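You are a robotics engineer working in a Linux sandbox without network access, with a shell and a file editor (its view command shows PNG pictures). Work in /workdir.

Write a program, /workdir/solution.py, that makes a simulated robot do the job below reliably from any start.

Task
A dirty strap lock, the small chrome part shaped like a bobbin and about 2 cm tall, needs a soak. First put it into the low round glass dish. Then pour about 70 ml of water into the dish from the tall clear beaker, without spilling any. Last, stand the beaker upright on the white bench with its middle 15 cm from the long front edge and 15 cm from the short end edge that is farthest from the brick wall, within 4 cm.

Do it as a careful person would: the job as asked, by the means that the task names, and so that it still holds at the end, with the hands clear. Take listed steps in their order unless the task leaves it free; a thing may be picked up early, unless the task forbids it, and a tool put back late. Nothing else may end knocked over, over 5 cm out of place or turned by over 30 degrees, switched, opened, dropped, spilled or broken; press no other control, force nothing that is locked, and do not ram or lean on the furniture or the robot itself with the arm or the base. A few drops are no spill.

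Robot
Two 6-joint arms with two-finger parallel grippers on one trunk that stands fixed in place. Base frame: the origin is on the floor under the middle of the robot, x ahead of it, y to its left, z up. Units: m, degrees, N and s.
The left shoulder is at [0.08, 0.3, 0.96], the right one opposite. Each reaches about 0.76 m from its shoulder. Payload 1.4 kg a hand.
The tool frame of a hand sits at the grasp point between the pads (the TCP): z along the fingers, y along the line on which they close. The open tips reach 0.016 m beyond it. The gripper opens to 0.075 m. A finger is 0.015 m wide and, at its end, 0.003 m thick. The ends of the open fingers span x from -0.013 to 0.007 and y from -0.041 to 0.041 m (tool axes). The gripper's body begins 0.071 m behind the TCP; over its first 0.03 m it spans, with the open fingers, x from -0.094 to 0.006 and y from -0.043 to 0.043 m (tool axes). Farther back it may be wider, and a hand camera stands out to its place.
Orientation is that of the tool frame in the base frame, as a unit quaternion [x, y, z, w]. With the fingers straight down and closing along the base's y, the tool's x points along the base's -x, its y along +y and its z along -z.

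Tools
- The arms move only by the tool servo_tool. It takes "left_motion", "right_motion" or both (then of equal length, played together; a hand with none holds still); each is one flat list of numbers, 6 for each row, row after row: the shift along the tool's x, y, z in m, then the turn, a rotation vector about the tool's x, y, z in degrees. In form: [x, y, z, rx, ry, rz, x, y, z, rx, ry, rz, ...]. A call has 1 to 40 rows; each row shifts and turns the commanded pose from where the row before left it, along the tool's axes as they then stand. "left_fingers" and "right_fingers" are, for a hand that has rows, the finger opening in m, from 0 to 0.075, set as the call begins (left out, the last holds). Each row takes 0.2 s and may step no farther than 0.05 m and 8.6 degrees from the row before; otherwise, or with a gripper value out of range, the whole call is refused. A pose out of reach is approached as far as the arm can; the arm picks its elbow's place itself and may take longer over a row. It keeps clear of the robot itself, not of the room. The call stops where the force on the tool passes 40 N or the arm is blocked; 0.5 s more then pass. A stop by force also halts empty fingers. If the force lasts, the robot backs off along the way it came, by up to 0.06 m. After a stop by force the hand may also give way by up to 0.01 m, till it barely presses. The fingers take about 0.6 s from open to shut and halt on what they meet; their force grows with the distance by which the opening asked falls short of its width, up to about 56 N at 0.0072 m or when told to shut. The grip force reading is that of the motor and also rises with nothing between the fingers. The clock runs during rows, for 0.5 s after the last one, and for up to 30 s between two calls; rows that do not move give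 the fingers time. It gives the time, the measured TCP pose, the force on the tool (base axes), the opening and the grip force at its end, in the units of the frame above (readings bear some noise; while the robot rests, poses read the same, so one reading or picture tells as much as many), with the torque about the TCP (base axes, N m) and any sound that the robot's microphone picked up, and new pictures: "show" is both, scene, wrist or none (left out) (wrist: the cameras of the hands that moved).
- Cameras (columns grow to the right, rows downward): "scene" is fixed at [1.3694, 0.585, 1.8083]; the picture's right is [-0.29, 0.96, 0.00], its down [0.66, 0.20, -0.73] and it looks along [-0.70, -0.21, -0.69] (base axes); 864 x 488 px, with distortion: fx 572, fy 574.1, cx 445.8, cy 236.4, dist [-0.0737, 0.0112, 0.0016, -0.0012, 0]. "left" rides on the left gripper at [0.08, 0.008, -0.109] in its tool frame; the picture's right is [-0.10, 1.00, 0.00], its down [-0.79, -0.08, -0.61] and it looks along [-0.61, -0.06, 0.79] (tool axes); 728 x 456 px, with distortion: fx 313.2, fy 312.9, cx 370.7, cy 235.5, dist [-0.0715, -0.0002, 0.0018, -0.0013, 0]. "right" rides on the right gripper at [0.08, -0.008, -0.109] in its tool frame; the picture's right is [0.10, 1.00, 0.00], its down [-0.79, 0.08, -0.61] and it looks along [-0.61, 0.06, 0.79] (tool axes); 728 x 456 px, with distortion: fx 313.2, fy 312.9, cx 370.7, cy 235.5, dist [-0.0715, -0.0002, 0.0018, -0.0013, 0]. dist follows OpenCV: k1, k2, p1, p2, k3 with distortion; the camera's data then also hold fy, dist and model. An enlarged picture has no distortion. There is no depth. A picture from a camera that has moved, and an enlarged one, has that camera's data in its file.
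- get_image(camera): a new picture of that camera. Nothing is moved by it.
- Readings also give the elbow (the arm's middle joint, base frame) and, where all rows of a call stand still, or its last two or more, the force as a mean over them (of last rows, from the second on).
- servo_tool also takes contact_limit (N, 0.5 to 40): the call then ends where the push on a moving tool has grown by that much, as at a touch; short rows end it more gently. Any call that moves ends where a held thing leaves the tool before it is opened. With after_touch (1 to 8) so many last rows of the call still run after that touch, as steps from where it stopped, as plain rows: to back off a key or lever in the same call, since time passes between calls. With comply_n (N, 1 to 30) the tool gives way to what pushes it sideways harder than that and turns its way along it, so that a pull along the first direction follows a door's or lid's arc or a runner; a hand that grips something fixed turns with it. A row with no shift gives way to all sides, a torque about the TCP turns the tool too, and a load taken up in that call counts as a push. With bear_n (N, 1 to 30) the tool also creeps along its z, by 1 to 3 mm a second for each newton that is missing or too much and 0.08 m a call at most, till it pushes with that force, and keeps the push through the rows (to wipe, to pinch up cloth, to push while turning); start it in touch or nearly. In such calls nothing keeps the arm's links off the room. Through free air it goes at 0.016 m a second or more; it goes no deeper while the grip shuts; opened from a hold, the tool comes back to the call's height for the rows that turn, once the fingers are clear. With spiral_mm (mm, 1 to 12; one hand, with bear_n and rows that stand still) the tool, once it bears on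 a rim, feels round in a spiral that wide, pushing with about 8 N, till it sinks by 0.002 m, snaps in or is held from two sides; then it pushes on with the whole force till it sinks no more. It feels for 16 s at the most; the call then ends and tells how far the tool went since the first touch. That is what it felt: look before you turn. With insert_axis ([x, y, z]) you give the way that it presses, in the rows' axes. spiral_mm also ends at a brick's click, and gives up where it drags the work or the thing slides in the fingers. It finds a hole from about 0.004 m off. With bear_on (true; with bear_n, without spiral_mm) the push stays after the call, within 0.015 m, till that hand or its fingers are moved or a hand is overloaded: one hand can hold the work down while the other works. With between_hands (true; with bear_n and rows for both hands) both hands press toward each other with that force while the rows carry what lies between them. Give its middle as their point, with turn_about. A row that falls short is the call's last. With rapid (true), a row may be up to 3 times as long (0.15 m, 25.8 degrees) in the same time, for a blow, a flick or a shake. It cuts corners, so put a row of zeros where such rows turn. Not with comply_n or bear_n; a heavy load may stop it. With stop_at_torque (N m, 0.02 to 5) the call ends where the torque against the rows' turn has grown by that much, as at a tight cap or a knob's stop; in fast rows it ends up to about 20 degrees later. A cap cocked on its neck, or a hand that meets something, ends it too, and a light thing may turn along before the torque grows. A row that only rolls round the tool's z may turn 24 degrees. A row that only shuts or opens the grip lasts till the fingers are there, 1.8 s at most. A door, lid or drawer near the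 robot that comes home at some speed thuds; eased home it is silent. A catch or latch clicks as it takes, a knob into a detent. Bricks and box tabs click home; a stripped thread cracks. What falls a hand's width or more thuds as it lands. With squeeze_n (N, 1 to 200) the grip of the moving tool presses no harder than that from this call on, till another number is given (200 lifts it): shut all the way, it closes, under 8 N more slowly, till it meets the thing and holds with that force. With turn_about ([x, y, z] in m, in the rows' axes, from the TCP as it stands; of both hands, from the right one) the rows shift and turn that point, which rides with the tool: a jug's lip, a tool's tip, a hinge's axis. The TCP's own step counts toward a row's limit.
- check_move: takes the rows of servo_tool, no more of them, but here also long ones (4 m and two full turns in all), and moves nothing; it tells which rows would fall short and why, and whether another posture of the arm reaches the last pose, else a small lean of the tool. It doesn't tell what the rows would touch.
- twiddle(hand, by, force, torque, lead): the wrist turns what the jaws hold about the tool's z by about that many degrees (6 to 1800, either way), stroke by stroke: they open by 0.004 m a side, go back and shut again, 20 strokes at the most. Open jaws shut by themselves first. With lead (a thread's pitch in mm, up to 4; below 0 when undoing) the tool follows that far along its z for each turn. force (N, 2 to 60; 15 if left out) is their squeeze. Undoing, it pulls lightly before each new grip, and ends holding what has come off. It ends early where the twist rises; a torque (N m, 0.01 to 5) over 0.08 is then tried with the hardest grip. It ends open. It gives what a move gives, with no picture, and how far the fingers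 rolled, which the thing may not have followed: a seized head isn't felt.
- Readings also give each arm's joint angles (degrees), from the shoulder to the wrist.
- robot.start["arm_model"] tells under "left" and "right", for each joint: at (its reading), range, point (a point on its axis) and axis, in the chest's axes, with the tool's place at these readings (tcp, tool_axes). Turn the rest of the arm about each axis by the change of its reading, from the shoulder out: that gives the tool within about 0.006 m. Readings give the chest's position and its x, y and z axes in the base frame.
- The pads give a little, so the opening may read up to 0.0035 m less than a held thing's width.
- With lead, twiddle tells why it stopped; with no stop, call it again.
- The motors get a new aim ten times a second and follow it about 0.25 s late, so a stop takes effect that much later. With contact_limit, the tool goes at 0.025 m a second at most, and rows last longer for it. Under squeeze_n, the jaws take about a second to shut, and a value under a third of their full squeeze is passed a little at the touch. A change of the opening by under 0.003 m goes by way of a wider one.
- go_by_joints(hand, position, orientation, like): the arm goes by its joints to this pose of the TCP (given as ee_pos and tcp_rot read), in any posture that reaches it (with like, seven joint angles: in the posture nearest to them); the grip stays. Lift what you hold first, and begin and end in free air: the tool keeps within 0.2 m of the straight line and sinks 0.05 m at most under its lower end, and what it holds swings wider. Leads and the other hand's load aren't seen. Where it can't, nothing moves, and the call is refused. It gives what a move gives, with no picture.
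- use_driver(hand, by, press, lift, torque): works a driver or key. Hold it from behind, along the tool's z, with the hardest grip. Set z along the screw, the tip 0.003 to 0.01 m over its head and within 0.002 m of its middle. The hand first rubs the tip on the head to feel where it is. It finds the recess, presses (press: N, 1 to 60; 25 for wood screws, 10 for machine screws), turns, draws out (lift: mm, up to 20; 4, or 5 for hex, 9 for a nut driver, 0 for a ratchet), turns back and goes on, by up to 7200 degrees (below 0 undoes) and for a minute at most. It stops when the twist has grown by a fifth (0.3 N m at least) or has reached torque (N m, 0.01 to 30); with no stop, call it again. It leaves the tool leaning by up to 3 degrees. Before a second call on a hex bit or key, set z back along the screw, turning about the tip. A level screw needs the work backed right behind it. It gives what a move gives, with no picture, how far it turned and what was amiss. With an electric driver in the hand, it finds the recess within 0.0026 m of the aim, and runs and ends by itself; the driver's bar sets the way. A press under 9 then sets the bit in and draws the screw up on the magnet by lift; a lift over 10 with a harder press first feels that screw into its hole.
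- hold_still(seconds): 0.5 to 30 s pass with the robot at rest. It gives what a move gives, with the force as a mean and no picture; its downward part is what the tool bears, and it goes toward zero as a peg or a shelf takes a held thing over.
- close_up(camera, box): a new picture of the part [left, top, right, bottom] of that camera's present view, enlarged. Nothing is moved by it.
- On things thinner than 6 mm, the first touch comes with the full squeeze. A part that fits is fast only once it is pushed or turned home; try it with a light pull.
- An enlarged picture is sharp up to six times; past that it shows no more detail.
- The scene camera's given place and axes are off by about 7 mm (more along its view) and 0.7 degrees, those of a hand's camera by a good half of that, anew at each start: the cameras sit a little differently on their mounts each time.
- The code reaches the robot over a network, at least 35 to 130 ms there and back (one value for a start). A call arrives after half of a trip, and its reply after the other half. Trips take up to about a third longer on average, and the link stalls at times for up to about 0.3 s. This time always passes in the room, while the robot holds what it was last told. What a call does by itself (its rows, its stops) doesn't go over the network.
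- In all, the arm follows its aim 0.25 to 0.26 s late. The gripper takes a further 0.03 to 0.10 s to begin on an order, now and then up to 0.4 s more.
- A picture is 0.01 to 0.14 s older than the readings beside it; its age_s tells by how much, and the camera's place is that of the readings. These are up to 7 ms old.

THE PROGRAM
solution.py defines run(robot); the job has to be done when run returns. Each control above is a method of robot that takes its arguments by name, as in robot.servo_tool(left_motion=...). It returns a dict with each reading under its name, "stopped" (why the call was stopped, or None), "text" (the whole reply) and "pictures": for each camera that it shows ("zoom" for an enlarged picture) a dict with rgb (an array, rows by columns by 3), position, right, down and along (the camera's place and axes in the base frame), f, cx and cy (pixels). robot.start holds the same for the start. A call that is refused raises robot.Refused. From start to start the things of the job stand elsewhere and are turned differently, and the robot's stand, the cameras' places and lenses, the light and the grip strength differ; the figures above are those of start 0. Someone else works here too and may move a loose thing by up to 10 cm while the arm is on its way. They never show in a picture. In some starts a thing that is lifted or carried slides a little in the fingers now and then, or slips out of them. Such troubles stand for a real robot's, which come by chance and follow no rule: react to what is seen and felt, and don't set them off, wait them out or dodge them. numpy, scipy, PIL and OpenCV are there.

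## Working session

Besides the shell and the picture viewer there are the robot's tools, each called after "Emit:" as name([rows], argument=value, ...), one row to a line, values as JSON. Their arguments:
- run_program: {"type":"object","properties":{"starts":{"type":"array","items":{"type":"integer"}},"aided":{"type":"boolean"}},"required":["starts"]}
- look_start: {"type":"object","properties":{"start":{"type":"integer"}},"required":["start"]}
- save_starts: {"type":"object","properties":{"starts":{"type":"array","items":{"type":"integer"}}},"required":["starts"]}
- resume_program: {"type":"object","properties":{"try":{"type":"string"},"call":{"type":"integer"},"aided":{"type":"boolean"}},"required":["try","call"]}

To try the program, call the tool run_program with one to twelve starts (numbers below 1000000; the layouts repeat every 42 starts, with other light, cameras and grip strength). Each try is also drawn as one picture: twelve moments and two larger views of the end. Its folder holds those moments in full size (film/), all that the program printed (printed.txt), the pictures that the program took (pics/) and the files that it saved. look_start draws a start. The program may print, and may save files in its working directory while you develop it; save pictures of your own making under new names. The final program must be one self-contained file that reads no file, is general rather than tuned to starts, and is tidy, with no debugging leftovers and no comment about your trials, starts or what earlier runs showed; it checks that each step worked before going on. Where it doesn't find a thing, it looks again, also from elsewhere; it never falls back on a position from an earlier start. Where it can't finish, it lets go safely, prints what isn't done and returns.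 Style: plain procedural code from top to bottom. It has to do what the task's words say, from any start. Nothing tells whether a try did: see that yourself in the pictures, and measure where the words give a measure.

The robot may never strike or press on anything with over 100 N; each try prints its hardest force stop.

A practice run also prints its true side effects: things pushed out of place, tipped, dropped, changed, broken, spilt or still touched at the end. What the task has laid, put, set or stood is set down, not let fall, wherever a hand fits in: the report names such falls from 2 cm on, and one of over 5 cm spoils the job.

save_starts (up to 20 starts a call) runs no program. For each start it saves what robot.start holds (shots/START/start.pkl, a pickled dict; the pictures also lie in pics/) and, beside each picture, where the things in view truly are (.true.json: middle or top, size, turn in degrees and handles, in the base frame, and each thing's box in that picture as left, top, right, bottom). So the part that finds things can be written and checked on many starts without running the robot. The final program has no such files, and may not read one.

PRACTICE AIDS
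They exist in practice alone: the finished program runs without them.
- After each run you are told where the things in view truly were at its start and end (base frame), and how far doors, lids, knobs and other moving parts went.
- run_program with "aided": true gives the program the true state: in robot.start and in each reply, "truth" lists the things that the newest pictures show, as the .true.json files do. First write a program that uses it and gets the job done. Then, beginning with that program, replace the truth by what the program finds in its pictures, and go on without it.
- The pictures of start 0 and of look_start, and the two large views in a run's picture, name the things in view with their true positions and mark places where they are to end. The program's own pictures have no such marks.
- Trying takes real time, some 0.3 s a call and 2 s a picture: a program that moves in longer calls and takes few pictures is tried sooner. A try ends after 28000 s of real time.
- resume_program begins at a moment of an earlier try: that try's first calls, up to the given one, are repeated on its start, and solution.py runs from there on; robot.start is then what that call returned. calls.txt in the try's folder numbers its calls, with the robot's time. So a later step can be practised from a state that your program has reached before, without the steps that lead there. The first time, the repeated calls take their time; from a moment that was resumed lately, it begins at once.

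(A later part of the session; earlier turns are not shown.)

View /workdir/dev/m.jpg

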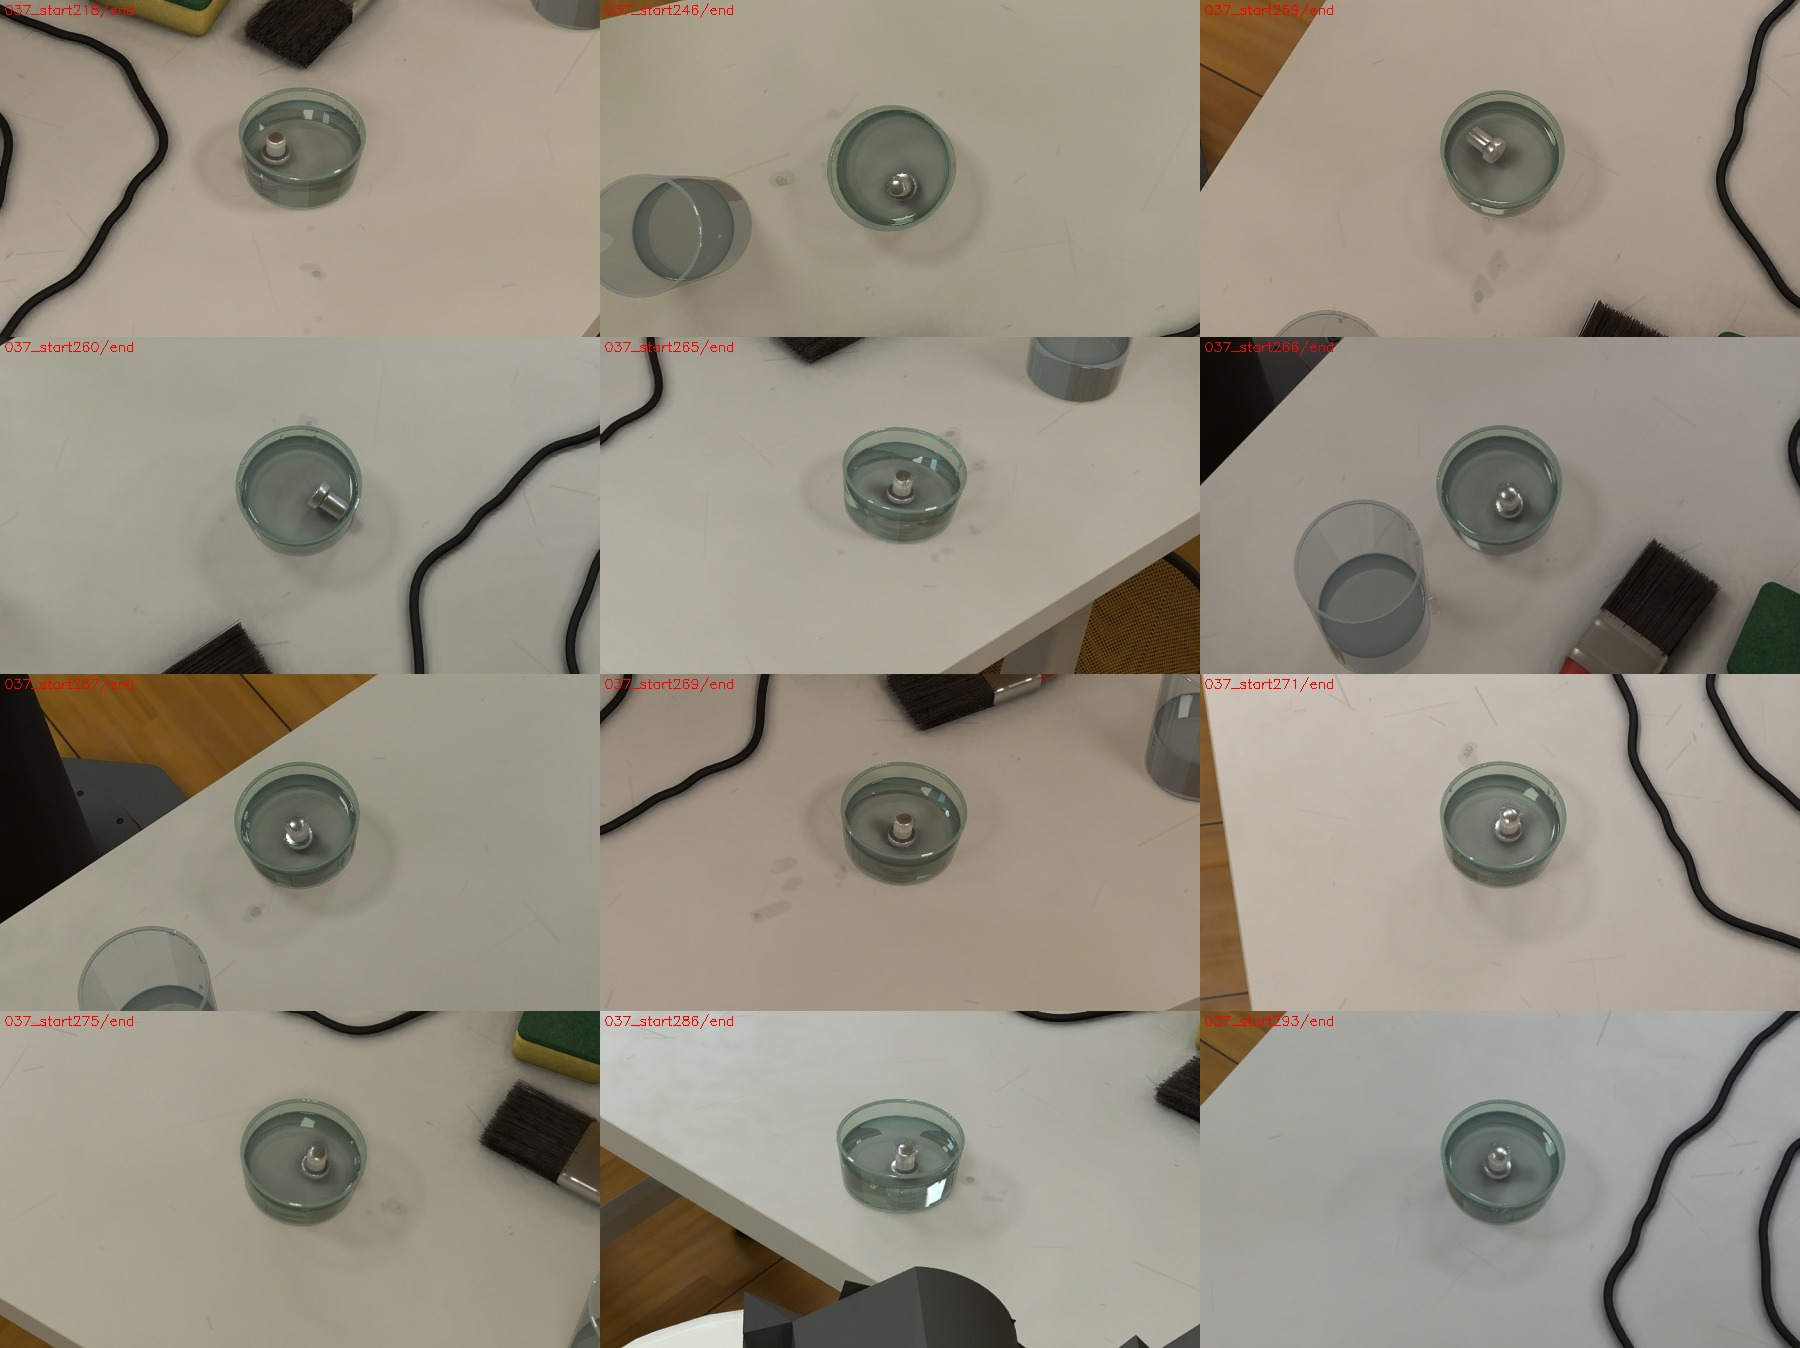

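Emit:
run_program(starts=[300,301,302,303,304,305,306,307,308,309,310,311])

```text
start 300: the program ran to its end; ended at 234 s after 193 calls; force stops 0; side effects: none; picture: runs/038_start300/film.png
truly, at the start (base frame, m): chrome strap lock middle [0.616, 0.222, 0.952], turned -110.0 degrees; glass cleaning dish middle [0.573, -0.015, 0.958], turned -112.0 degrees; beaker of water middle [0.505, 0.259, 0.995], turned -91.0 degrees; bench front strip top [0.565, 0.33, 0.94], turned 0.0 degrees
truly, at the end (base frame, m): chrome strap lock middle [0.575, -0.018, 0.956], turned -168.0 degrees; glass cleaning dish middle [0.573, -0.015, 0.958], turned -111.0 degrees; beaker of water middle [0.583, -0.128, 0.995], turned -125.0 degrees; bench front strip top [0.565, 0.33, 0.94], turned 0.0 degrees
The beaker holds 182 ml
66 ml have been poured
Done

start 301: the program ran to its end; ended at 236 s after 184 calls; force stops 0; side effects: none; picture: runs/038_start301/film.png
truly, at the start (base frame, m): chrome strap lock middle [0.655, 0.128, 0.952], turned 154.0 degrees; glass cleaning dish middle [0.598, 0.03, 0.958], turned -26.0 degrees; beaker of water middle [0.519, 0.169, 0.995], turned -130.0 degrees; bench front strip top [0.565, 0.28, 0.94], turned 0.0 degrees
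truly, at the end (base frame, m): glass cleaning dish middle [0.597, 0.031, 0.958], turned -26.0 degrees; beaker of water middle [0.579, -0.165, 0.995], turned -161.0 degrees; bench front strip top [0.565, 0.28, 0.94], turned 0.0 degrees
The beaker holds 182 ml
66 ml have been poured
Done

start 302: the program ran to its end; ended at 308 s after 246 calls; force stops 0; side effects: none; picture: runs/038_start302/film.png
truly, at the start (base frame, m): chrome strap lock middle [0.61, 0.125, 0.952], turned -50.0 degrees; glass cleaning dish middle [0.697, -0.046, 0.958], turned -135.0 degrees; beaker of water middle [0.678, 0.242, 0.995], turned -170.0 degrees; bench front strip top [0.615, 0.18, 0.94], turned 0.0 degrees
truly, at the end (base frame, m): chrome strap lock middle [0.709, -0.042, 0.952], turned -56.0 degrees; glass cleaning dish middle [0.697, -0.046, 0.958], turned -135.0 degrees; beaker of water middle [0.623, -0.275, 0.995], turned 143.0 degrees; bench front strip top [0.615, 0.18, 0.94], turned 0.0 degrees
truly, parts that move: tuner input socket turns from 0 (shut) to 360 (open) degrees: 0 at the start, 0 to 0 on the way, 0 at the end; tuner power key slides from 0 (shut) to 2 (open) mm: -0 at the start, -0 to -0 on the way, -0 at the end; amplifier volume knob turns from 0 (shut) to 300 (open) degrees: 0 at the start, 0 to 0 on the way, 0 at the end; amplifier gain knob turns from 0 (shut) to 300 (open) degrees: 150 at the start, 150 to 150 on the way, 150 at the end; amplifier power key slides from 0 (shut) to 2 (open) mm: -0 at the start, -0 to -0 on the way, -0 at the end
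The beaker holds 181 ml
Looking again: the left hand doesn't see the strap lock where it was
67 ml have been poured
Done

start 303: the program ran to its end; ended at 227 s after 185 calls; force stops 0; side effects: none; picture: runs/038_start303/film.png
truly, at the start (base frame, m): chrome strap lock middle [0.528, 0.015, 0.952], turned 19.0 degrees; glass cleaning dish middle [0.623, -0.108, 0.958], turned 143.0 degrees; beaker of water middle [0.66, 0.01, 0.995], turned -179.0 degrees; bench front strip top [0.615, 0.08, 0.94], turned 0.0 degrees
truly, at the end (base frame, m): chrome strap lock middle [0.629, -0.104, 0.956], turned 7.0 degrees; glass cleaning dish middle [0.623, -0.108, 0.958], turned 143.0 degrees; beaker of water middle [0.633, -0.37, 0.995], turned 147.0 degrees; bench front strip top [0.615, 0.08, 0.94], turned 0.0 degrees
The beaker holds 182 ml
66 ml have been poured
Done

start 304: the program ran to its end; ended at 278 s after 216 calls; force stops 0; side effects: none; picture: runs/038_start304/film.png
truly, at the start (base frame, m): chrome strap lock middle [0.54, 0.202, 0.952], turned -55.0 degrees; glass cleaning dish middle [0.559, 0.013, 0.958], turned -17.0 degrees; beaker of water middle [0.623, 0.237, 0.995], turned -62.0 degrees; bench front strip top [0.565, 0.23, 0.94], turned 0.0 degrees; dusting brush middle [0.72, -0.18, 0.948], turned 90.0 degrees
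truly, at the end (base frame, m): chrome strap lock middle [0.562, 0.013, 0.956], turned -50.0 degrees; glass cleaning dish middle [0.559, 0.013, 0.958], turned -17.0 degrees; beaker of water middle [0.581, -0.204, 0.995], turned -107.0 degrees; bench front strip top [0.565, 0.23, 0.94], turned 0.0 degrees
truly, parts that move: amplifier power key slides from 0 (shut) to 2 (open) mm: -0 at the start, -0 to -0 on the way, -0 at the end; amplifier volume knob turns from 0 (shut) to 300 (open) degrees: 0 at the start, 0 to 0 on the way, 0 at the end; tuner input socket turns from 0 (shut) to 360 (open) degrees: 0 at the start, 0 to 0 on the way, 0 at the end
The beaker holds 183 ml
Looking again: the left hand doesn't see the strap lock where it was
67 ml have been poured
Done

start 305: the program ran to its end; ended at 245 s after 207 calls; force stops 0; side effects: none; picture: runs/038_start305/film.png
truly, at the start (base frame, m): chrome strap lock middle [0.525, 0.047, 0.952], turned -101.0 degrees; glass cleaning dish middle [0.554, -0.087, 0.958], turned 89.0 degrees; beaker of water middle [0.596, 0.197, 0.995], turned -134.0 degrees; bench front strip top [0.565, 0.13, 0.94], turned 0.0 degrees; dusting brush middle [0.72, -0.28, 0.948], turned 90.0 degrees
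truly, at the end (base frame, m): chrome strap lock middle [0.561, -0.087, 0.956], turned -112.0 degrees; glass cleaning dish middle [0.554, -0.087, 0.958], turned 89.0 degrees; beaker of water middle [0.577, -0.32, 0.995], turned 163.0 degrees; bench front strip top [0.565, 0.13, 0.94], turned 0.0 degrees
truly, parts that move: tuner input socket turns from 0 (shut) to 360 (open) degrees: 0 at the start, 0 to 0 on the way, 0 at the end; tuner power key slides from 0 (shut) to 2 (open) mm: -0 at the start, -0 to -0 on the way, -0 at the end
The beaker holds 181 ml
68 ml have been poured
Done

start 306: the program ran to its end; ended at 243 s after 202 calls; force stops 0; side effects: none; picture: runs/038_start306/film.png
truly, at the start (base frame, m): chrome strap lock middle [0.514, 0.168, 0.952], turned -142.0 degrees; glass cleaning dish middle [0.608, 0.033, 0.958], turned 154.0 degrees; beaker of water middle [0.559, 0.391, 0.995], turned 3.0 degrees; bench front strip top [0.565, 0.38, 0.94], turned 0.0 degrees; open-ended spanner middle [0.765, -0.179, 0.941], turned 5.0 degrees; dusting brush middle [0.72, -0.03, 0.948], turned 90.0 degrees
truly, at the end (base frame, m): chrome strap lock middle [0.611, 0.027, 0.956], turned -156.0 degrees; glass cleaning dish middle [0.608, 0.033, 0.958], turned 154.0 degrees; beaker of water middle [0.581, -0.083, 0.995], turned -49.0 degrees; bench front strip top [0.565, 0.38, 0.94], turned 0.0 degrees
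The beaker holds 181 ml
68 ml have been poured
Done

start 307: the program ran to its end; ended at 251 s after 196 calls; force stops 0; side effects: none; picture: runs/038_start307/film.png
truly, at the start (base frame, m): chrome strap lock middle [0.492, 0.062, 0.952], turned -96.0 degrees; glass cleaning dish middle [0.553, -0.025, 0.958], turned 20.0 degrees; beaker of water middle [0.58, 0.156, 0.995], turned 170.0 degrees; bench front strip top [0.565, 0.23, 0.94], turned 0.0 degrees; dusting brush middle [0.72, -0.18, 0.948], turned 90.0 degrees
truly, at the end (base frame, m): chrome strap lock middle [0.561, -0.02, 0.956], turned -97.0 degrees; glass cleaning dish middle [0.553, -0.025, 0.958], turned 20.0 degrees; beaker of water middle [0.578, -0.222, 0.995], turned 136.0 degrees; bench front strip top [0.565, 0.23, 0.94], turned 0.0 degrees
The beaker holds 182 ml
70 ml have been poured
Done

start 308: the program ran to its end; ended at 274 s after 213 calls; force stops 0; side effects: none; picture: runs/038_start308/film.png
truly, at the start (base frame, m): chrome strap lock middle [0.515, -0.017, 0.952], turned -110.0 degrees; glass cleaning dish middle [0.599, -0.109, 0.958], turned -113.0 degrees; beaker of water middle [0.626, 0.296, 0.995], turned -156.0 degrees; bench front strip top [0.565, 0.23, 0.94], turned 0.0 degrees; dusting brush middle [0.72, -0.18, 0.948], turned 90.0 degrees
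truly, at the end (base frame, m): chrome strap lock middle [0.605, -0.107, 0.956], turned -123.0 degrees; glass cleaning dish middle [0.599, -0.109, 0.958], turned -113.0 degrees; beaker of water middle [0.576, -0.225, 0.995], turned 150.0 degrees; bench front strip top [0.565, 0.23, 0.94], turned 0.0 degrees
truly, parts that move: tuner input socket turns from 0 (shut) to 360 (open) degrees: 0 at the start, 0 to 0 on the way, 0 at the end; tuner power key slides from 0 (shut) to 2 (open) mm: -0 at the start, -0 to -0 on the way, -0 at the end; amplifier volume knob turns from 0 (shut) to 300 (open) degrees: 0 at the start, 0 to 0 on the way, 0 at the end; amplifier gain knob turns from 0 (shut) to 300 (open) degrees: 150 at the start, 150 to 150 on the way, 150 at the end; amplifier power key slides from 0 (shut) to 2 (open) mm: -0 at the start, -0 to -0 on the way, -0 at the end
The beaker holds 181 ml
65 ml have been poured
Done

start 309: the program ran to its end; ended at 293 s after 239 calls; force stops 0; side effects: none; picture: runs/038_start309/film.png
truly, at the start (base frame, m): chrome strap lock middle [0.668, 0.303, 0.952], turned 178.0 degrees; glass cleaning dish middle [0.554, 0.082, 0.958], turned -61.0 degrees; beaker of water middle [0.598, 0.341, 0.995], turned 98.0 degrees; bench front strip top [0.615, 0.38, 0.94], turned 0.0 degrees; open-ended spanner middle [0.815, -0.179, 0.941], turned 5.0 degrees
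truly, at the end (base frame, m): glass cleaning dish middle [0.554, 0.082, 0.958], turned -61.0 degrees; beaker of water middle [0.637, -0.065, 0.995], turned 60.0 degrees; bench front strip top [0.615, 0.38, 0.94], turned 0.0 degrees
The beaker holds 182 ml
65 ml have been poured
Done

start 310: the program ran to its end; ended at 258 s after 206 calls; force stops 0; side effects: none; picture: runs/038_start310/film.png
truly, at the start (base frame, m): chrome strap lock middle [0.552, 0.116, 0.952], turned -22.0 degrees; glass cleaning dish middle [0.581, 0.024, 0.958], turned -35.0 degrees; beaker of water middle [0.622, 0.34, 0.995], turned 71.0 degrees; bench front strip top [0.565, 0.33, 0.94], turned 0.0 degrees
truly, at the end (base frame, m): chrome strap lock middle [0.589, 0.017, 0.956], turned -17.0 degrees; glass cleaning dish middle [0.581, 0.024, 0.958], turned -35.0 degrees; beaker of water middle [0.583, -0.121, 0.995], turned 18.0 degrees; bench front strip top [0.565, 0.33, 0.94], turned 0.0 degrees
truly, parts that move: amplifier power key slides from 0 (shut) to 2 (open) mm: -0 at the start, -0 to -0 on the way, -0 at the end; amplifier volume knob turns from 0 (shut) to 300 (open) degrees: 0 at the start, 0 to 0 on the way, 0 at the end; tuner input socket turns from 0 (shut) to 360 (open) degrees: 0 at the start, 0 to 0 on the way, 0 at the end
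The beaker holds 182 ml
68 ml have been poured
Done

start 311: the program ran to its end; ended at 246 s after 203 calls; force stops 0; side effects: none; picture: runs/038_start311/film.png
truly, at the start (base frame, m): chrome strap lock middle [0.519, 0.218, 0.952], turned 50.0 degrees; glass cleaning dish middle [0.667, 0.138, 0.958], turned 45.0 degrees; beaker of water middle [0.597, 0.274, 0.995], turned -92.0 degrees; bench front strip top [0.615, 0.38, 0.94], turned 0.0 degrees; open-ended spanner middle [0.815, -0.179, 0.941], turned 5.0 degrees
truly, at the end (base frame, m): chrome strap lock middle [0.669, 0.138, 0.956], turned 33.0 degrees; glass cleaning dish middle [0.667, 0.138, 0.958], turned 45.0 degrees; beaker of water middle [0.639, -0.062, 0.995], turned -140.0 degrees; bench front strip top [0.615, 0.38, 0.94], turned 0.0 degrees
The beaker holds 180 ml
68 ml have been poured
Done
```

View /workdir/runs/038_start301/film.png

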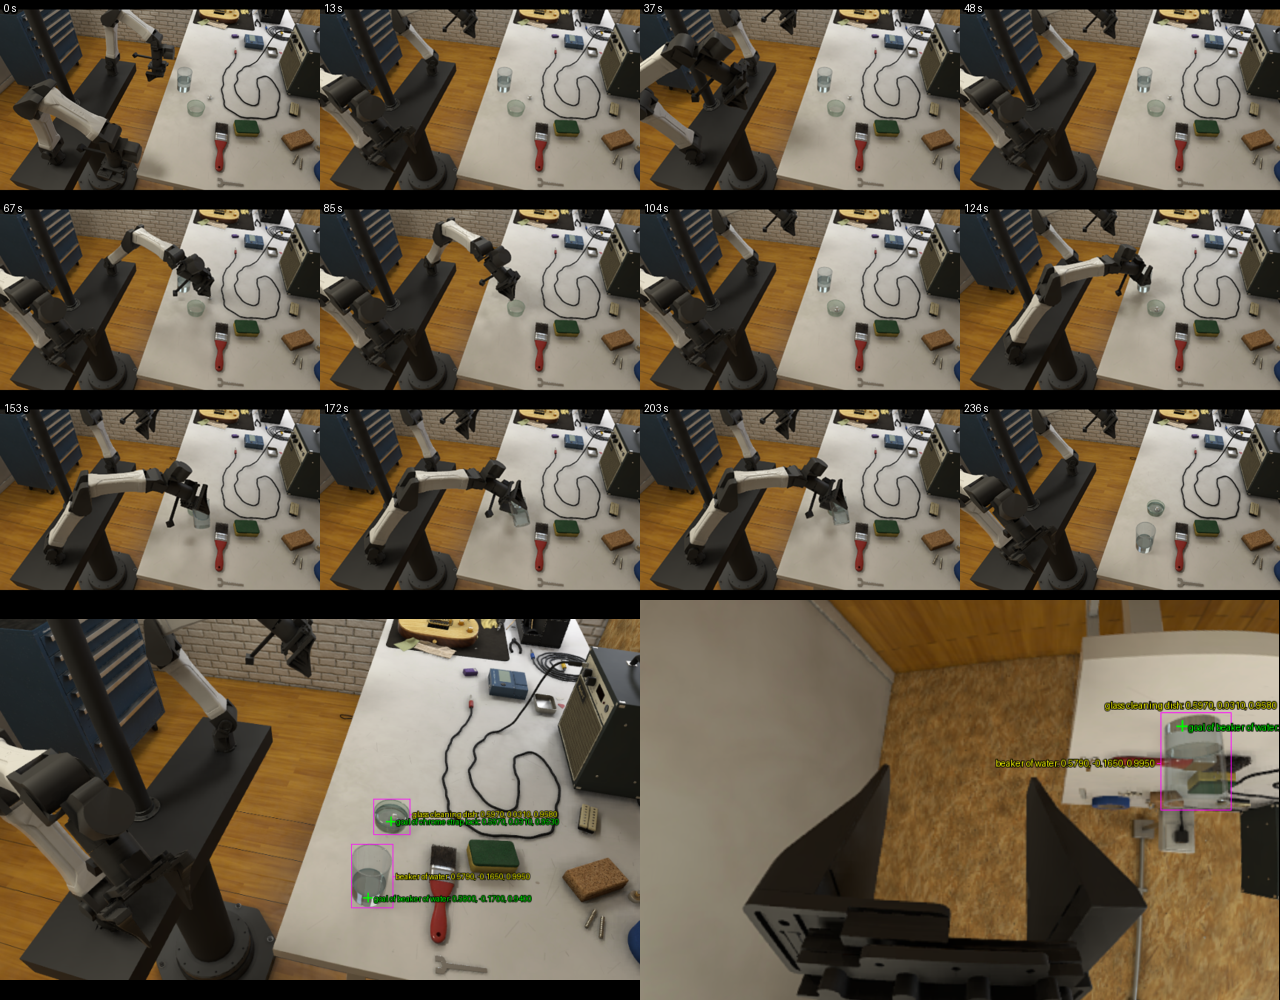

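View /workdir/runs/038_start309/film.png

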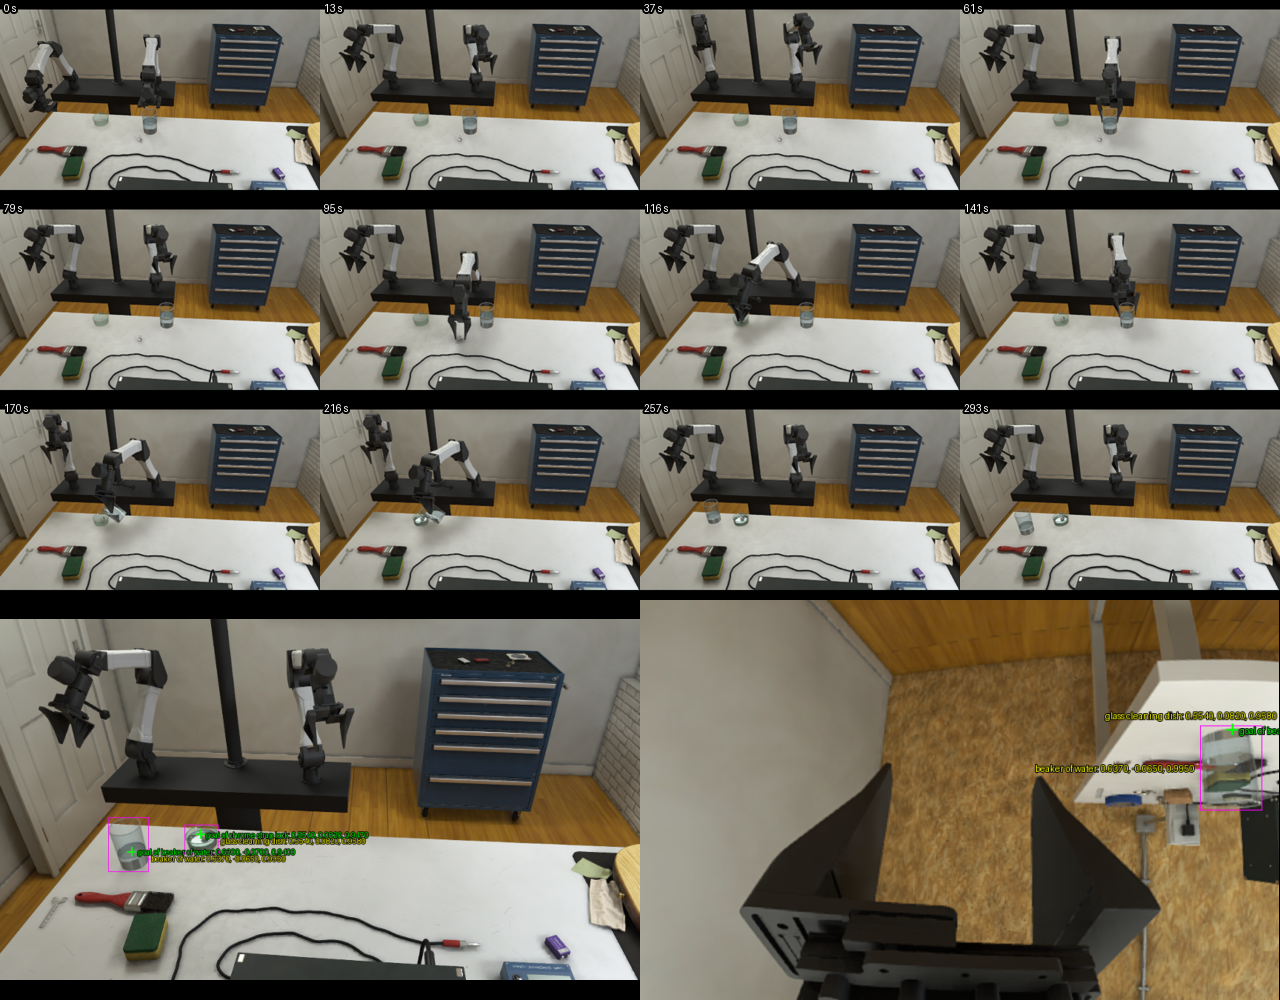

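```bash
cd /workdir; ls runs/038_start301 runs/038_start301/film; ls runs/038_start301/pics | tail -30; tail -30 runs/038_start301/calls.txt | cut -c1-160
```

```text
runs/038_start301:
calls.txt
film
film.png
pics
printed.txt
solution.py

runs/038_start301/film:
00_0s.png
01_13s.png
02_37s.png
03_48s.png
04_67s.png
05_85s.png
06_104s.png
07_124s.png
08_153s.png
09_172s.png
10_203s.png
11_236s.png
178_zoom.json
178_zoom.png
180_zoom.json
180_zoom.png
181_zoom.json
181_zoom.png
184_zoom.json
184_zoom.png
185_zoom.json
185_zoom.png
186_zoom.json
186_zoom.png
189_zoom.json
189_zoom.png
190_zoom.json
190_zoom.png
198_zoom.json
198_zoom.png
199_zoom.json
199_zoom.png
200_zoom.json
200_zoom.png
201_zoom.json
201_zoom.png
204_zoom.json
204_zoom.png
205_zoom.json
205_zoom.png
213_zoom.json
213_zoom.png
155 189.1 s close_up
156 189.5 s close_up
157 190.8 s hold_still
158 190.9 s close_up
159 191.3 s close_up
160 191.6 s close_up
161 193.2 s servo_tool
162 195.3 s hold_still
163 195.4 s close_up
164 195.9 s close_up
165 199.9 s servo_tool
166 203.5 s hold_still
167 210.2 s servo_tool
168 211.0 s servo_tool
169 214.6 s hold_still
170 214.8 s close_up
171 215.3 s close_up
172 215.8 s close_up
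173 216.2 s close_up
174 218.7 s servo_tool
175 222.8 s servo_tool
176 222.9 s close_up
177 223.3 s close_up
178 225.5 s servo_tool
179 226.3 s servo_tool
180 227.1 s servo_tool
181 229.2 s servo_tool
182 233.2 s servo_tool
183 236.2 s servo_tool
184 236.3 s close_up
```

```bash
cd /workdir; cat runs/038_start301/pics/201_zoom.json; cat > dev/lastdish.py <<'E'
import sys,glob,re,cv2,numpy as np
# the close-ups after the last long hold_still: beaker(s), then dish(es)
tiles=[]
for d in sorted(glob.glob('/workdir/runs/%s_start*'%sys.argv[1])):
    calls=[l.split() for l in open(d+'/calls.txt') if l.strip() and l[0].isdigit()]
    pics=sorted(glob.glob(d+'/pics/*_zoom.png'))
    kinds=[c[3] for c in calls]
    if 'hold_still' not in kinds: print(d,'no pour'); continue
    i=len(kinds)-1-kinds[::-1].index('hold_still')
    j=i+1
    while j<len(kinds) and kinds[j]=='close_up': j+=1
    after=kinds[j:].count('close_up'); n=j-i-1
    mine=pics[len(pics)-after-n:len(pics)-after]
    for p in (mine[n//2:]*2)[:2]:
        im=cv2.imread(p); h,w=im.shape[:2]; im=im[:,(w-h)//2-20:(w+h)//2+20]
        im=cv2.resize(im,(320,296)); cv2.putText(im,d.split('start')[-1],(4,18),0,0.6,(0,0,255),2); tiles.append(im)
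while len(tiles)%6: tiles.append(0*tiles[0])
cv2.imwrite('/workdir/dev/m.jpg',np.vstack([np.hstack(tiles[k:k+6]) for k in range(0,len(tiles),6)]))
E
python dev/lastdish.py 038
```

```text
{"position": [0.1916, 0.2957, 1.2022], "right": [0.1715, 0.9848, 0.0281], "down": [0.2062, -0.0638, 0.9765], "along": [0.9634, -0.1617, -0.214], "f": 1748.2, "cx": 1113.1, "cy": 703.0, "age_s": 0.026}
```

View /workdir/dev/m.jpg

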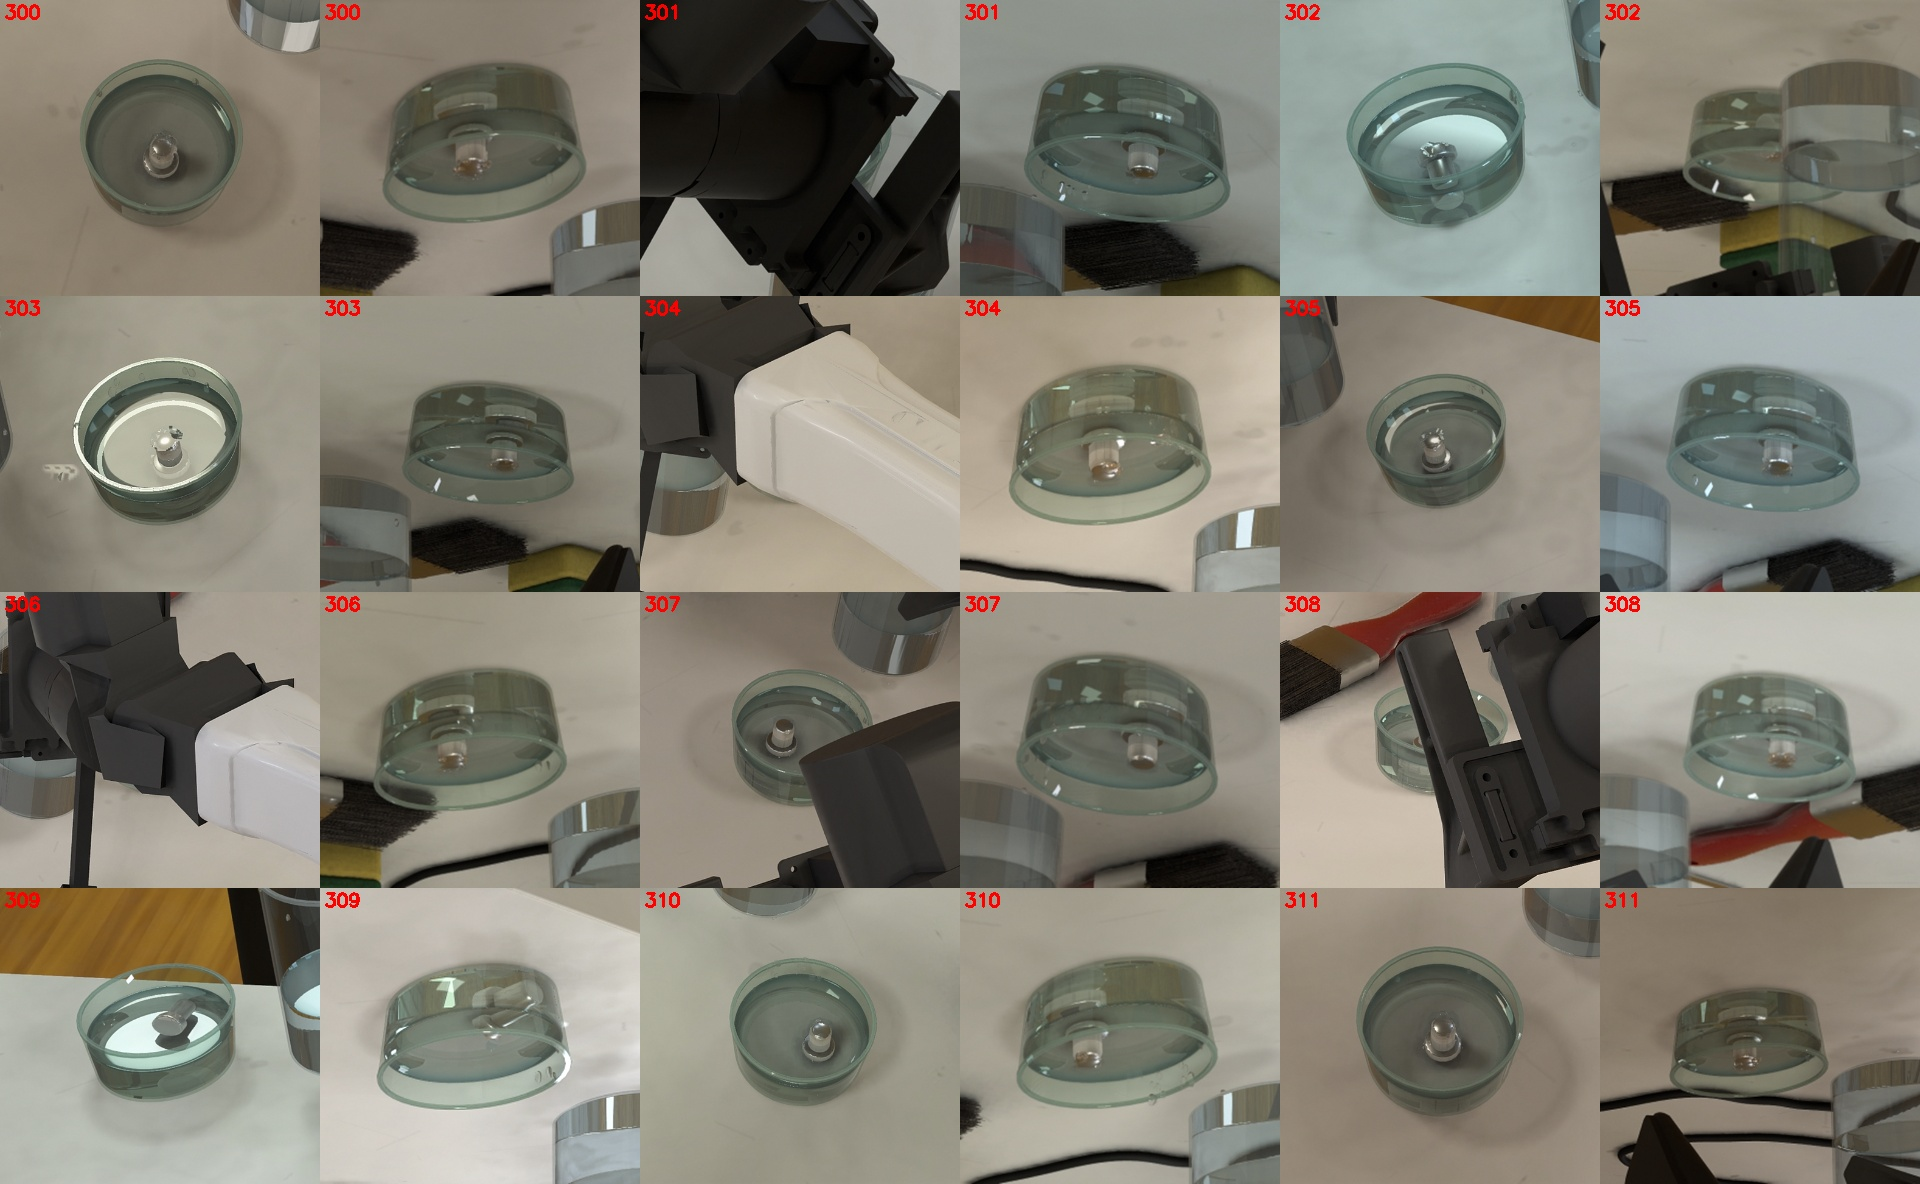

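Emit:
run_program(starts=[312,313,314,315,316,317,318,319,320,321,322,323])

```text
start 312: the program ran to its end; ended at 261 s after 208 calls; force stops 0; side effects: none; picture: runs/039_start312/film.png
truly, at the start (base frame, m): chrome strap lock middle [0.468, -0.006, 0.952], turned -65.0 degrees; glass cleaning dish middle [0.619, -0.136, 0.958], turned 96.0 degrees; beaker of water middle [0.637, 0.186, 0.995], turned -90.0 degrees; bench front strip top [0.565, 0.13, 0.94], turned 0.0 degrees; dusting brush middle [0.72, -0.28, 0.948], turned 90.0 degrees
truly, at the end (base frame, m): chrome strap lock middle [0.62, -0.136, 0.956], turned -86.0 degrees; glass cleaning dish middle [0.619, -0.136, 0.958], turned 96.0 degrees; beaker of water middle [0.574, -0.324, 0.995], turned -146.0 degrees; bench front strip top [0.565, 0.13, 0.94], turned 0.0 degrees
truly, parts that move: tuner input socket turns from 0 (shut) to 360 (open) degrees: 0 at the start, 0 to 0 on the way, 0 at the end; amplifier volume knob turns from 0 (shut) to 300 (open) degrees: 0 at the start, 0 to 0 on the way, 0 at the end; amplifier power key slides from 0 (shut) to 2 (open) mm: -0 at the start, -0 to -0 on the way, -0 at the end; amplifier gain knob turns from 0 (shut) to 300 (open) degrees: 150 at the start, 150 to 150 on the way, 150 at the end
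The beaker holds 180 ml
70 ml have been poured
Done

start 313: the program ran to its end; ended at 276 s after 244 calls; force stops 0; side effects: none; picture: runs/039_start313/film.png
truly, at the start (base frame, m): chrome strap lock middle [0.614, 0.107, 0.952], turned 142.0 degrees; glass cleaning dish middle [0.657, 0.209, 0.958], turned 64.0 degrees; beaker of water middle [0.597, 0.349, 0.995], turned -52.0 degrees; bench front strip top [0.615, 0.33, 0.94], turned 0.0 degrees
truly, at the end (base frame, m): chrome strap lock middle [0.664, 0.212, 0.956], turned 120.0 degrees; glass cleaning dish middle [0.657, 0.209, 0.958], turned 64.0 degrees; beaker of water middle [0.635, -0.114, 0.995], turned -104.0 degrees; bench front strip top [0.615, 0.33, 0.94], turned 0.0 degrees
The beaker holds 182 ml
Looking again: the fingers missed the strap lock
80 ml have been poured
Done

start 314: the program ran to its end; ended at 256 s after 194 calls; force stops 0; side effects: none; picture: runs/039_start314/film.png
truly, at the start (base frame, m): chrome strap lock middle [0.547, 0.005, 0.952], turned 148.0 degrees; glass cleaning dish middle [0.578, -0.166, 0.958], turned 64.0 degrees; beaker of water middle [0.768, 0.133, 0.995], turned 117.0 degrees; bench front strip top [0.774, 0.117, 0.94], turned -45.0 degrees; open-ended spanner middle [0.521, -0.42, 0.941], turned -40.0 degrees; dusting brush middle [0.594, -0.283, 0.948], turned 45.0 degrees
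truly, at the end (base frame, m): chrome strap lock middle [0.585, -0.163, 0.956], turned 131.0 degrees; glass cleaning dish middle [0.578, -0.166, 0.958], turned 65.0 degrees; beaker of water middle [0.476, -0.212, 0.995], turned 85.0 degrees; bench front strip top [0.774, 0.117, 0.94], turned -45.0 degrees; open-ended spanner middle [0.521, -0.42, 0.941], turned -40.0 degrees; dusting brush middle [0.594, -0.283, 0.948], turned 45.0 degrees
The beaker holds 182 ml
68 ml have been poured
Done

start 315: the program ran to its end; ended at 224 s after 202 calls; force stops 0; side effects: none; picture: runs/039_start315/film.png
truly, at the start (base frame, m): chrome strap lock middle [0.467, 0.131, 0.952], turned 62.0 degrees; glass cleaning dish middle [0.578, 0.143, 0.958], turned -51.0 degrees; beaker of water middle [0.592, 0.293, 0.995], turned 64.0 degrees; bench front strip top [0.565, 0.33, 0.94], turned 0.0 degrees
truly, at the end (base frame, m): chrome strap lock middle [0.587, 0.142, 0.956], turned 67.0 degrees; glass cleaning dish middle [0.578, 0.143, 0.958], turned -51.0 degrees; beaker of water middle [0.578, -0.119, 0.995], turned 26.0 degrees; bench front strip top [0.565, 0.33, 0.94], turned 0.0 degrees
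The beaker holds 182 ml
70 ml have been poured
Done

start 316: the program ran to its end; ended at 278 s after 236 calls; force stops 0; side effects: none; picture: runs/039_start316/film.png
truly, at the start (base frame, m): chrome strap lock middle [0.674, 0.096, 0.952], turned -135.0 degrees; glass cleaning dish middle [0.662, -0.097, 0.958], turned -41.0 degrees; beaker of water middle [0.802, 0.166, 0.995], turned 47.0 degrees; bench front strip top [0.715, 0.18, 0.94], turned 0.0 degrees
truly, at the end (base frame, m): chrome strap lock middle [0.672, -0.105, 0.952], turned -121.0 degrees; glass cleaning dish middle [0.662, -0.097, 0.958], turned -41.0 degrees; beaker of water middle [0.734, -0.259, 0.995], turned 23.0 degrees; bench front strip top [0.715, 0.18, 0.94], turned 0.0 degrees
truly, parts that move: amplifier power key slides from 0 (shut) to 2 (open) mm: -0 at the start, -0 to -0 on the way, -0 at the end; amplifier volume knob turns from 0 (shut) to 300 (open) degrees: 0 at the start, 0 to 0 on the way, 0 at the end; amplifier gain knob turns from 0 (shut) to 300 (open) degrees: 150 at the start, 150 to 150 on the way, 150 at the end
The beaker holds 183 ml
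Looking again: the beaker has slid in the fingers
69 ml have been poured
Done

start 317: the program ran to its end; ended at 231 s after 199 calls; force stops 0; side effects: none; picture: runs/039_start317/film.png
truly, at the start (base frame, m): chrome strap lock middle [0.548, 0.157, 0.952], turned -145.0 degrees; glass cleaning dish middle [0.658, -0.036, 0.958], turned -16.0 degrees; beaker of water middle [0.632, 0.101, 0.995], turned -145.0 degrees; bench front strip top [0.615, 0.18, 0.94], turned 0.0 degrees
truly, at the end (base frame, m): chrome strap lock middle [0.669, -0.041, 0.952], turned -98.0 degrees; glass cleaning dish middle [0.658, -0.036, 0.958], turned -16.0 degrees; beaker of water middle [0.635, -0.28, 0.995], turned -178.0 degrees; bench front strip top [0.615, 0.18, 0.94], turned 0.0 degrees
The beaker holds 181 ml
Looking again: the dish is not seen where it was
68 ml have been poured
Done

start 318: the program ran to its end; ended at 233 s after 199 calls; force stops 0; side effects: none; picture: runs/039_start318/film.png
truly, at the start (base frame, m): chrome strap lock middle [0.624, 0.247, 0.952], turned 51.0 degrees; glass cleaning dish middle [0.505, 0.083, 0.958], turned 128.0 degrees; beaker of water middle [0.478, 0.238, 0.995], turned -96.0 degrees; bench front strip top [0.515, 0.38, 0.94], turned 0.0 degrees; open-ended spanner middle [0.715, -0.179, 0.941], turned 5.0 degrees; dusting brush middle [0.67, -0.03, 0.948], turned 90.0 degrees
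truly, at the end (base frame, m): chrome strap lock middle [0.503, 0.081, 0.956], turned 43.0 degrees; glass cleaning dish middle [0.505, 0.083, 0.958], turned 128.0 degrees; beaker of water middle [0.532, -0.071, 0.995], turned -125.0 degrees; bench front strip top [0.515, 0.38, 0.94], turned 0.0 degrees
The beaker holds 182 ml
Looking again: the left hand doesn't see the strap lock where it was
68 ml have been poured
Done

start 319: the program ran to its end; ended at 254 s after 214 calls; force stops 0; side effects: none; picture: runs/039_start319/film.png
truly, at the start (base frame, m): chrome strap lock middle [0.468, 0.141, 0.952], turned -149.0 degrees; glass cleaning dish middle [0.562, 0.02, 0.958], turned 43.0 degrees; beaker of water middle [0.618, 0.23, 0.995], turned 58.0 degrees; bench front strip top [0.565, 0.33, 0.94], turned 0.0 degrees
truly, at the end (base frame, m): chrome strap lock middle [0.565, 0.012, 0.956], turned -146.0 degrees; glass cleaning dish middle [0.562, 0.02, 0.958], turned 43.0 degrees; beaker of water middle [0.579, -0.116, 0.995], turned 13.0 degrees; bench front strip top [0.565, 0.33, 0.94], turned 0.0 degrees
The beaker holds 181 ml
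68 ml have been poured
Done

start 320: the program ran to its end; ended at 257 s after 216 calls; force stops 0; side effects: none; picture: runs/039_start320/film.png
truly, at the start (base frame, m): chrome strap lock middle [0.584, -0.07, 0.952], turned 92.0 degrees; glass cleaning dish middle [0.712, 0.024, 0.958], turned 94.0 degrees; beaker of water middle [0.619, 0.141, 0.995], turned -32.0 degrees; bench front strip top [0.615, 0.18, 0.94], turned 0.0 degrees
truly, at the end (base frame, m): chrome strap lock middle [0.731, 0.02, 0.952], turned 60.0 degrees; glass cleaning dish middle [0.712, 0.024, 0.958], turned 94.0 degrees; beaker of water middle [0.637, -0.264, 0.995], turned -72.0 degrees; bench front strip top [0.615, 0.18, 0.94], turned 0.0 degrees
truly, parts that move: amplifier power key slides from 0 (shut) to 2 (open) mm: -0 at the start, -0 to -0 on the way, -0 at the end; amplifier volume knob turns from 0 (shut) to 300 (open) degrees: 0 at the start, 0 to 0 on the way, 0 at the end; amplifier gain knob turns from 0 (shut) to 300 (open) degrees: 150 at the start, 150 to 150 on the way, 150 at the end; amplifier input socket turns from 0 (shut) to 360 (open) degrees: 0 at the start, 0 to 0 on the way, 0 at the end
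The beaker holds 181 ml
65 ml have been poured
Done

start 321: the program ran to its end; ended at 215 s after 192 calls; force stops 0; side effects: none; picture: runs/039_start321/film.png
truly, at the start (base frame, m): chrome strap lock middle [0.428, 0.054, 0.952], turned 141.0 degrees; glass cleaning dish middle [0.494, -0.031, 0.958], turned 105.0 degrees; beaker of water middle [0.51, 0.142, 0.995], turned 80.0 degrees; bench front strip top [0.515, 0.18, 0.94], turned 0.0 degrees
truly, at the end (base frame, m): chrome strap lock middle [0.495, -0.034, 0.956], turned 139.0 degrees; glass cleaning dish middle [0.494, -0.031, 0.958], turned 105.0 degrees; beaker of water middle [0.529, -0.276, 0.995], turned 34.0 degrees; bench front strip top [0.515, 0.18, 0.94], turned 0.0 degrees; dusting brush middle [0.67, -0.23, 0.948], turned 90.0 degrees; open-ended spanner middle [0.715, -0.379, 0.941], turned 5.0 degrees
The beaker holds 181 ml
70 ml have been poured
Done

start 322: the program ran to its end; ended at 293 s after 246 calls; force stops 0; side effects: none; picture: runs/039_start322/film.png
truly, at the start (base frame, m): chrome strap lock middle [0.509, -0.004, 0.952], turned -73.0 degrees; glass cleaning dish middle [0.548, -0.079, 0.958], turned 17.0 degrees; beaker of water middle [0.676, 0.168, 0.995], turned -116.0 degrees; bench front strip top [0.615, 0.18, 0.94], turned 0.0 degrees
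truly, at the end (base frame, m): chrome strap lock middle [0.554, -0.079, 0.956], turned -70.0 degrees; glass cleaning dish middle [0.548, -0.079, 0.958], turned 17.0 degrees; beaker of water middle [0.638, -0.275, 0.995], turned -155.0 degrees; bench front strip top [0.615, 0.18, 0.94], turned 0.0 degrees
truly, parts that move: amplifier power key slides from 0 (shut) to 2 (open) mm: -0 at the start, -0 to -0 on the way, -0 at the end; amplifier volume knob turns from 0 (shut) to 300 (open) degrees: 0 at the start, 0 to 0 on the way, 0 at the end
The beaker holds 180 ml
Looking again: the beaker has slid in the fingers
Looking again: the right arm stopped short (stopped in row 12 (right hand): the held thing left the tool; the commanded pose is now the measured one)
68 ml have been poured
Done

start 323: the program ran to its end; ended at 246 s after 206 calls; force stops 0; side effects: none; picture: runs/039_start323/film.png
truly, at the start (base frame, m): chrome strap lock middle [0.528, 0.134, 0.952], turned -58.0 degrees; glass cleaning dish middle [0.578, -0.052, 0.958], turned 60.0 degrees; beaker of water middle [0.652, 0.327, 0.995], turned -120.0 degrees; bench front strip top [0.565, 0.28, 0.94], turned 0.0 degrees
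truly, at the end (base frame, m): chrome strap lock middle [0.583, -0.06, 0.956], turned -73.0 degrees; glass cleaning dish middle [0.578, -0.052, 0.958], turned 61.0 degrees; beaker of water middle [0.579, -0.172, 0.995], turned -173.0 degrees; bench front strip top [0.565, 0.28, 0.94], turned 0.0 degrees
truly, parts that move: tuner input socket turns from 0 (shut) to 360 (open) degrees: 0 at the start, 0 to 0 on the way, 0 at the end; tuner power key slides from 0 (shut) to 2 (open) mm: -0 at the start, -0 to -0 on the way, -0 at the end; amplifier volume knob turns from 0 (shut) to 300 (open) degrees: 0 at the start, 0 to 0 on the way, 0 at the end; amplifier power key slides from 0 (shut) to 2 (open) mm: -0 at the start, -0 to -0 on the way, -0 at the end; amplifier gain knob turns from 0 (shut) to 300 (open) degrees: 150 at the start, 150 to 150 on the way, 150 at the end
The beaker holds 181 ml
70 ml have been poured
Done
```

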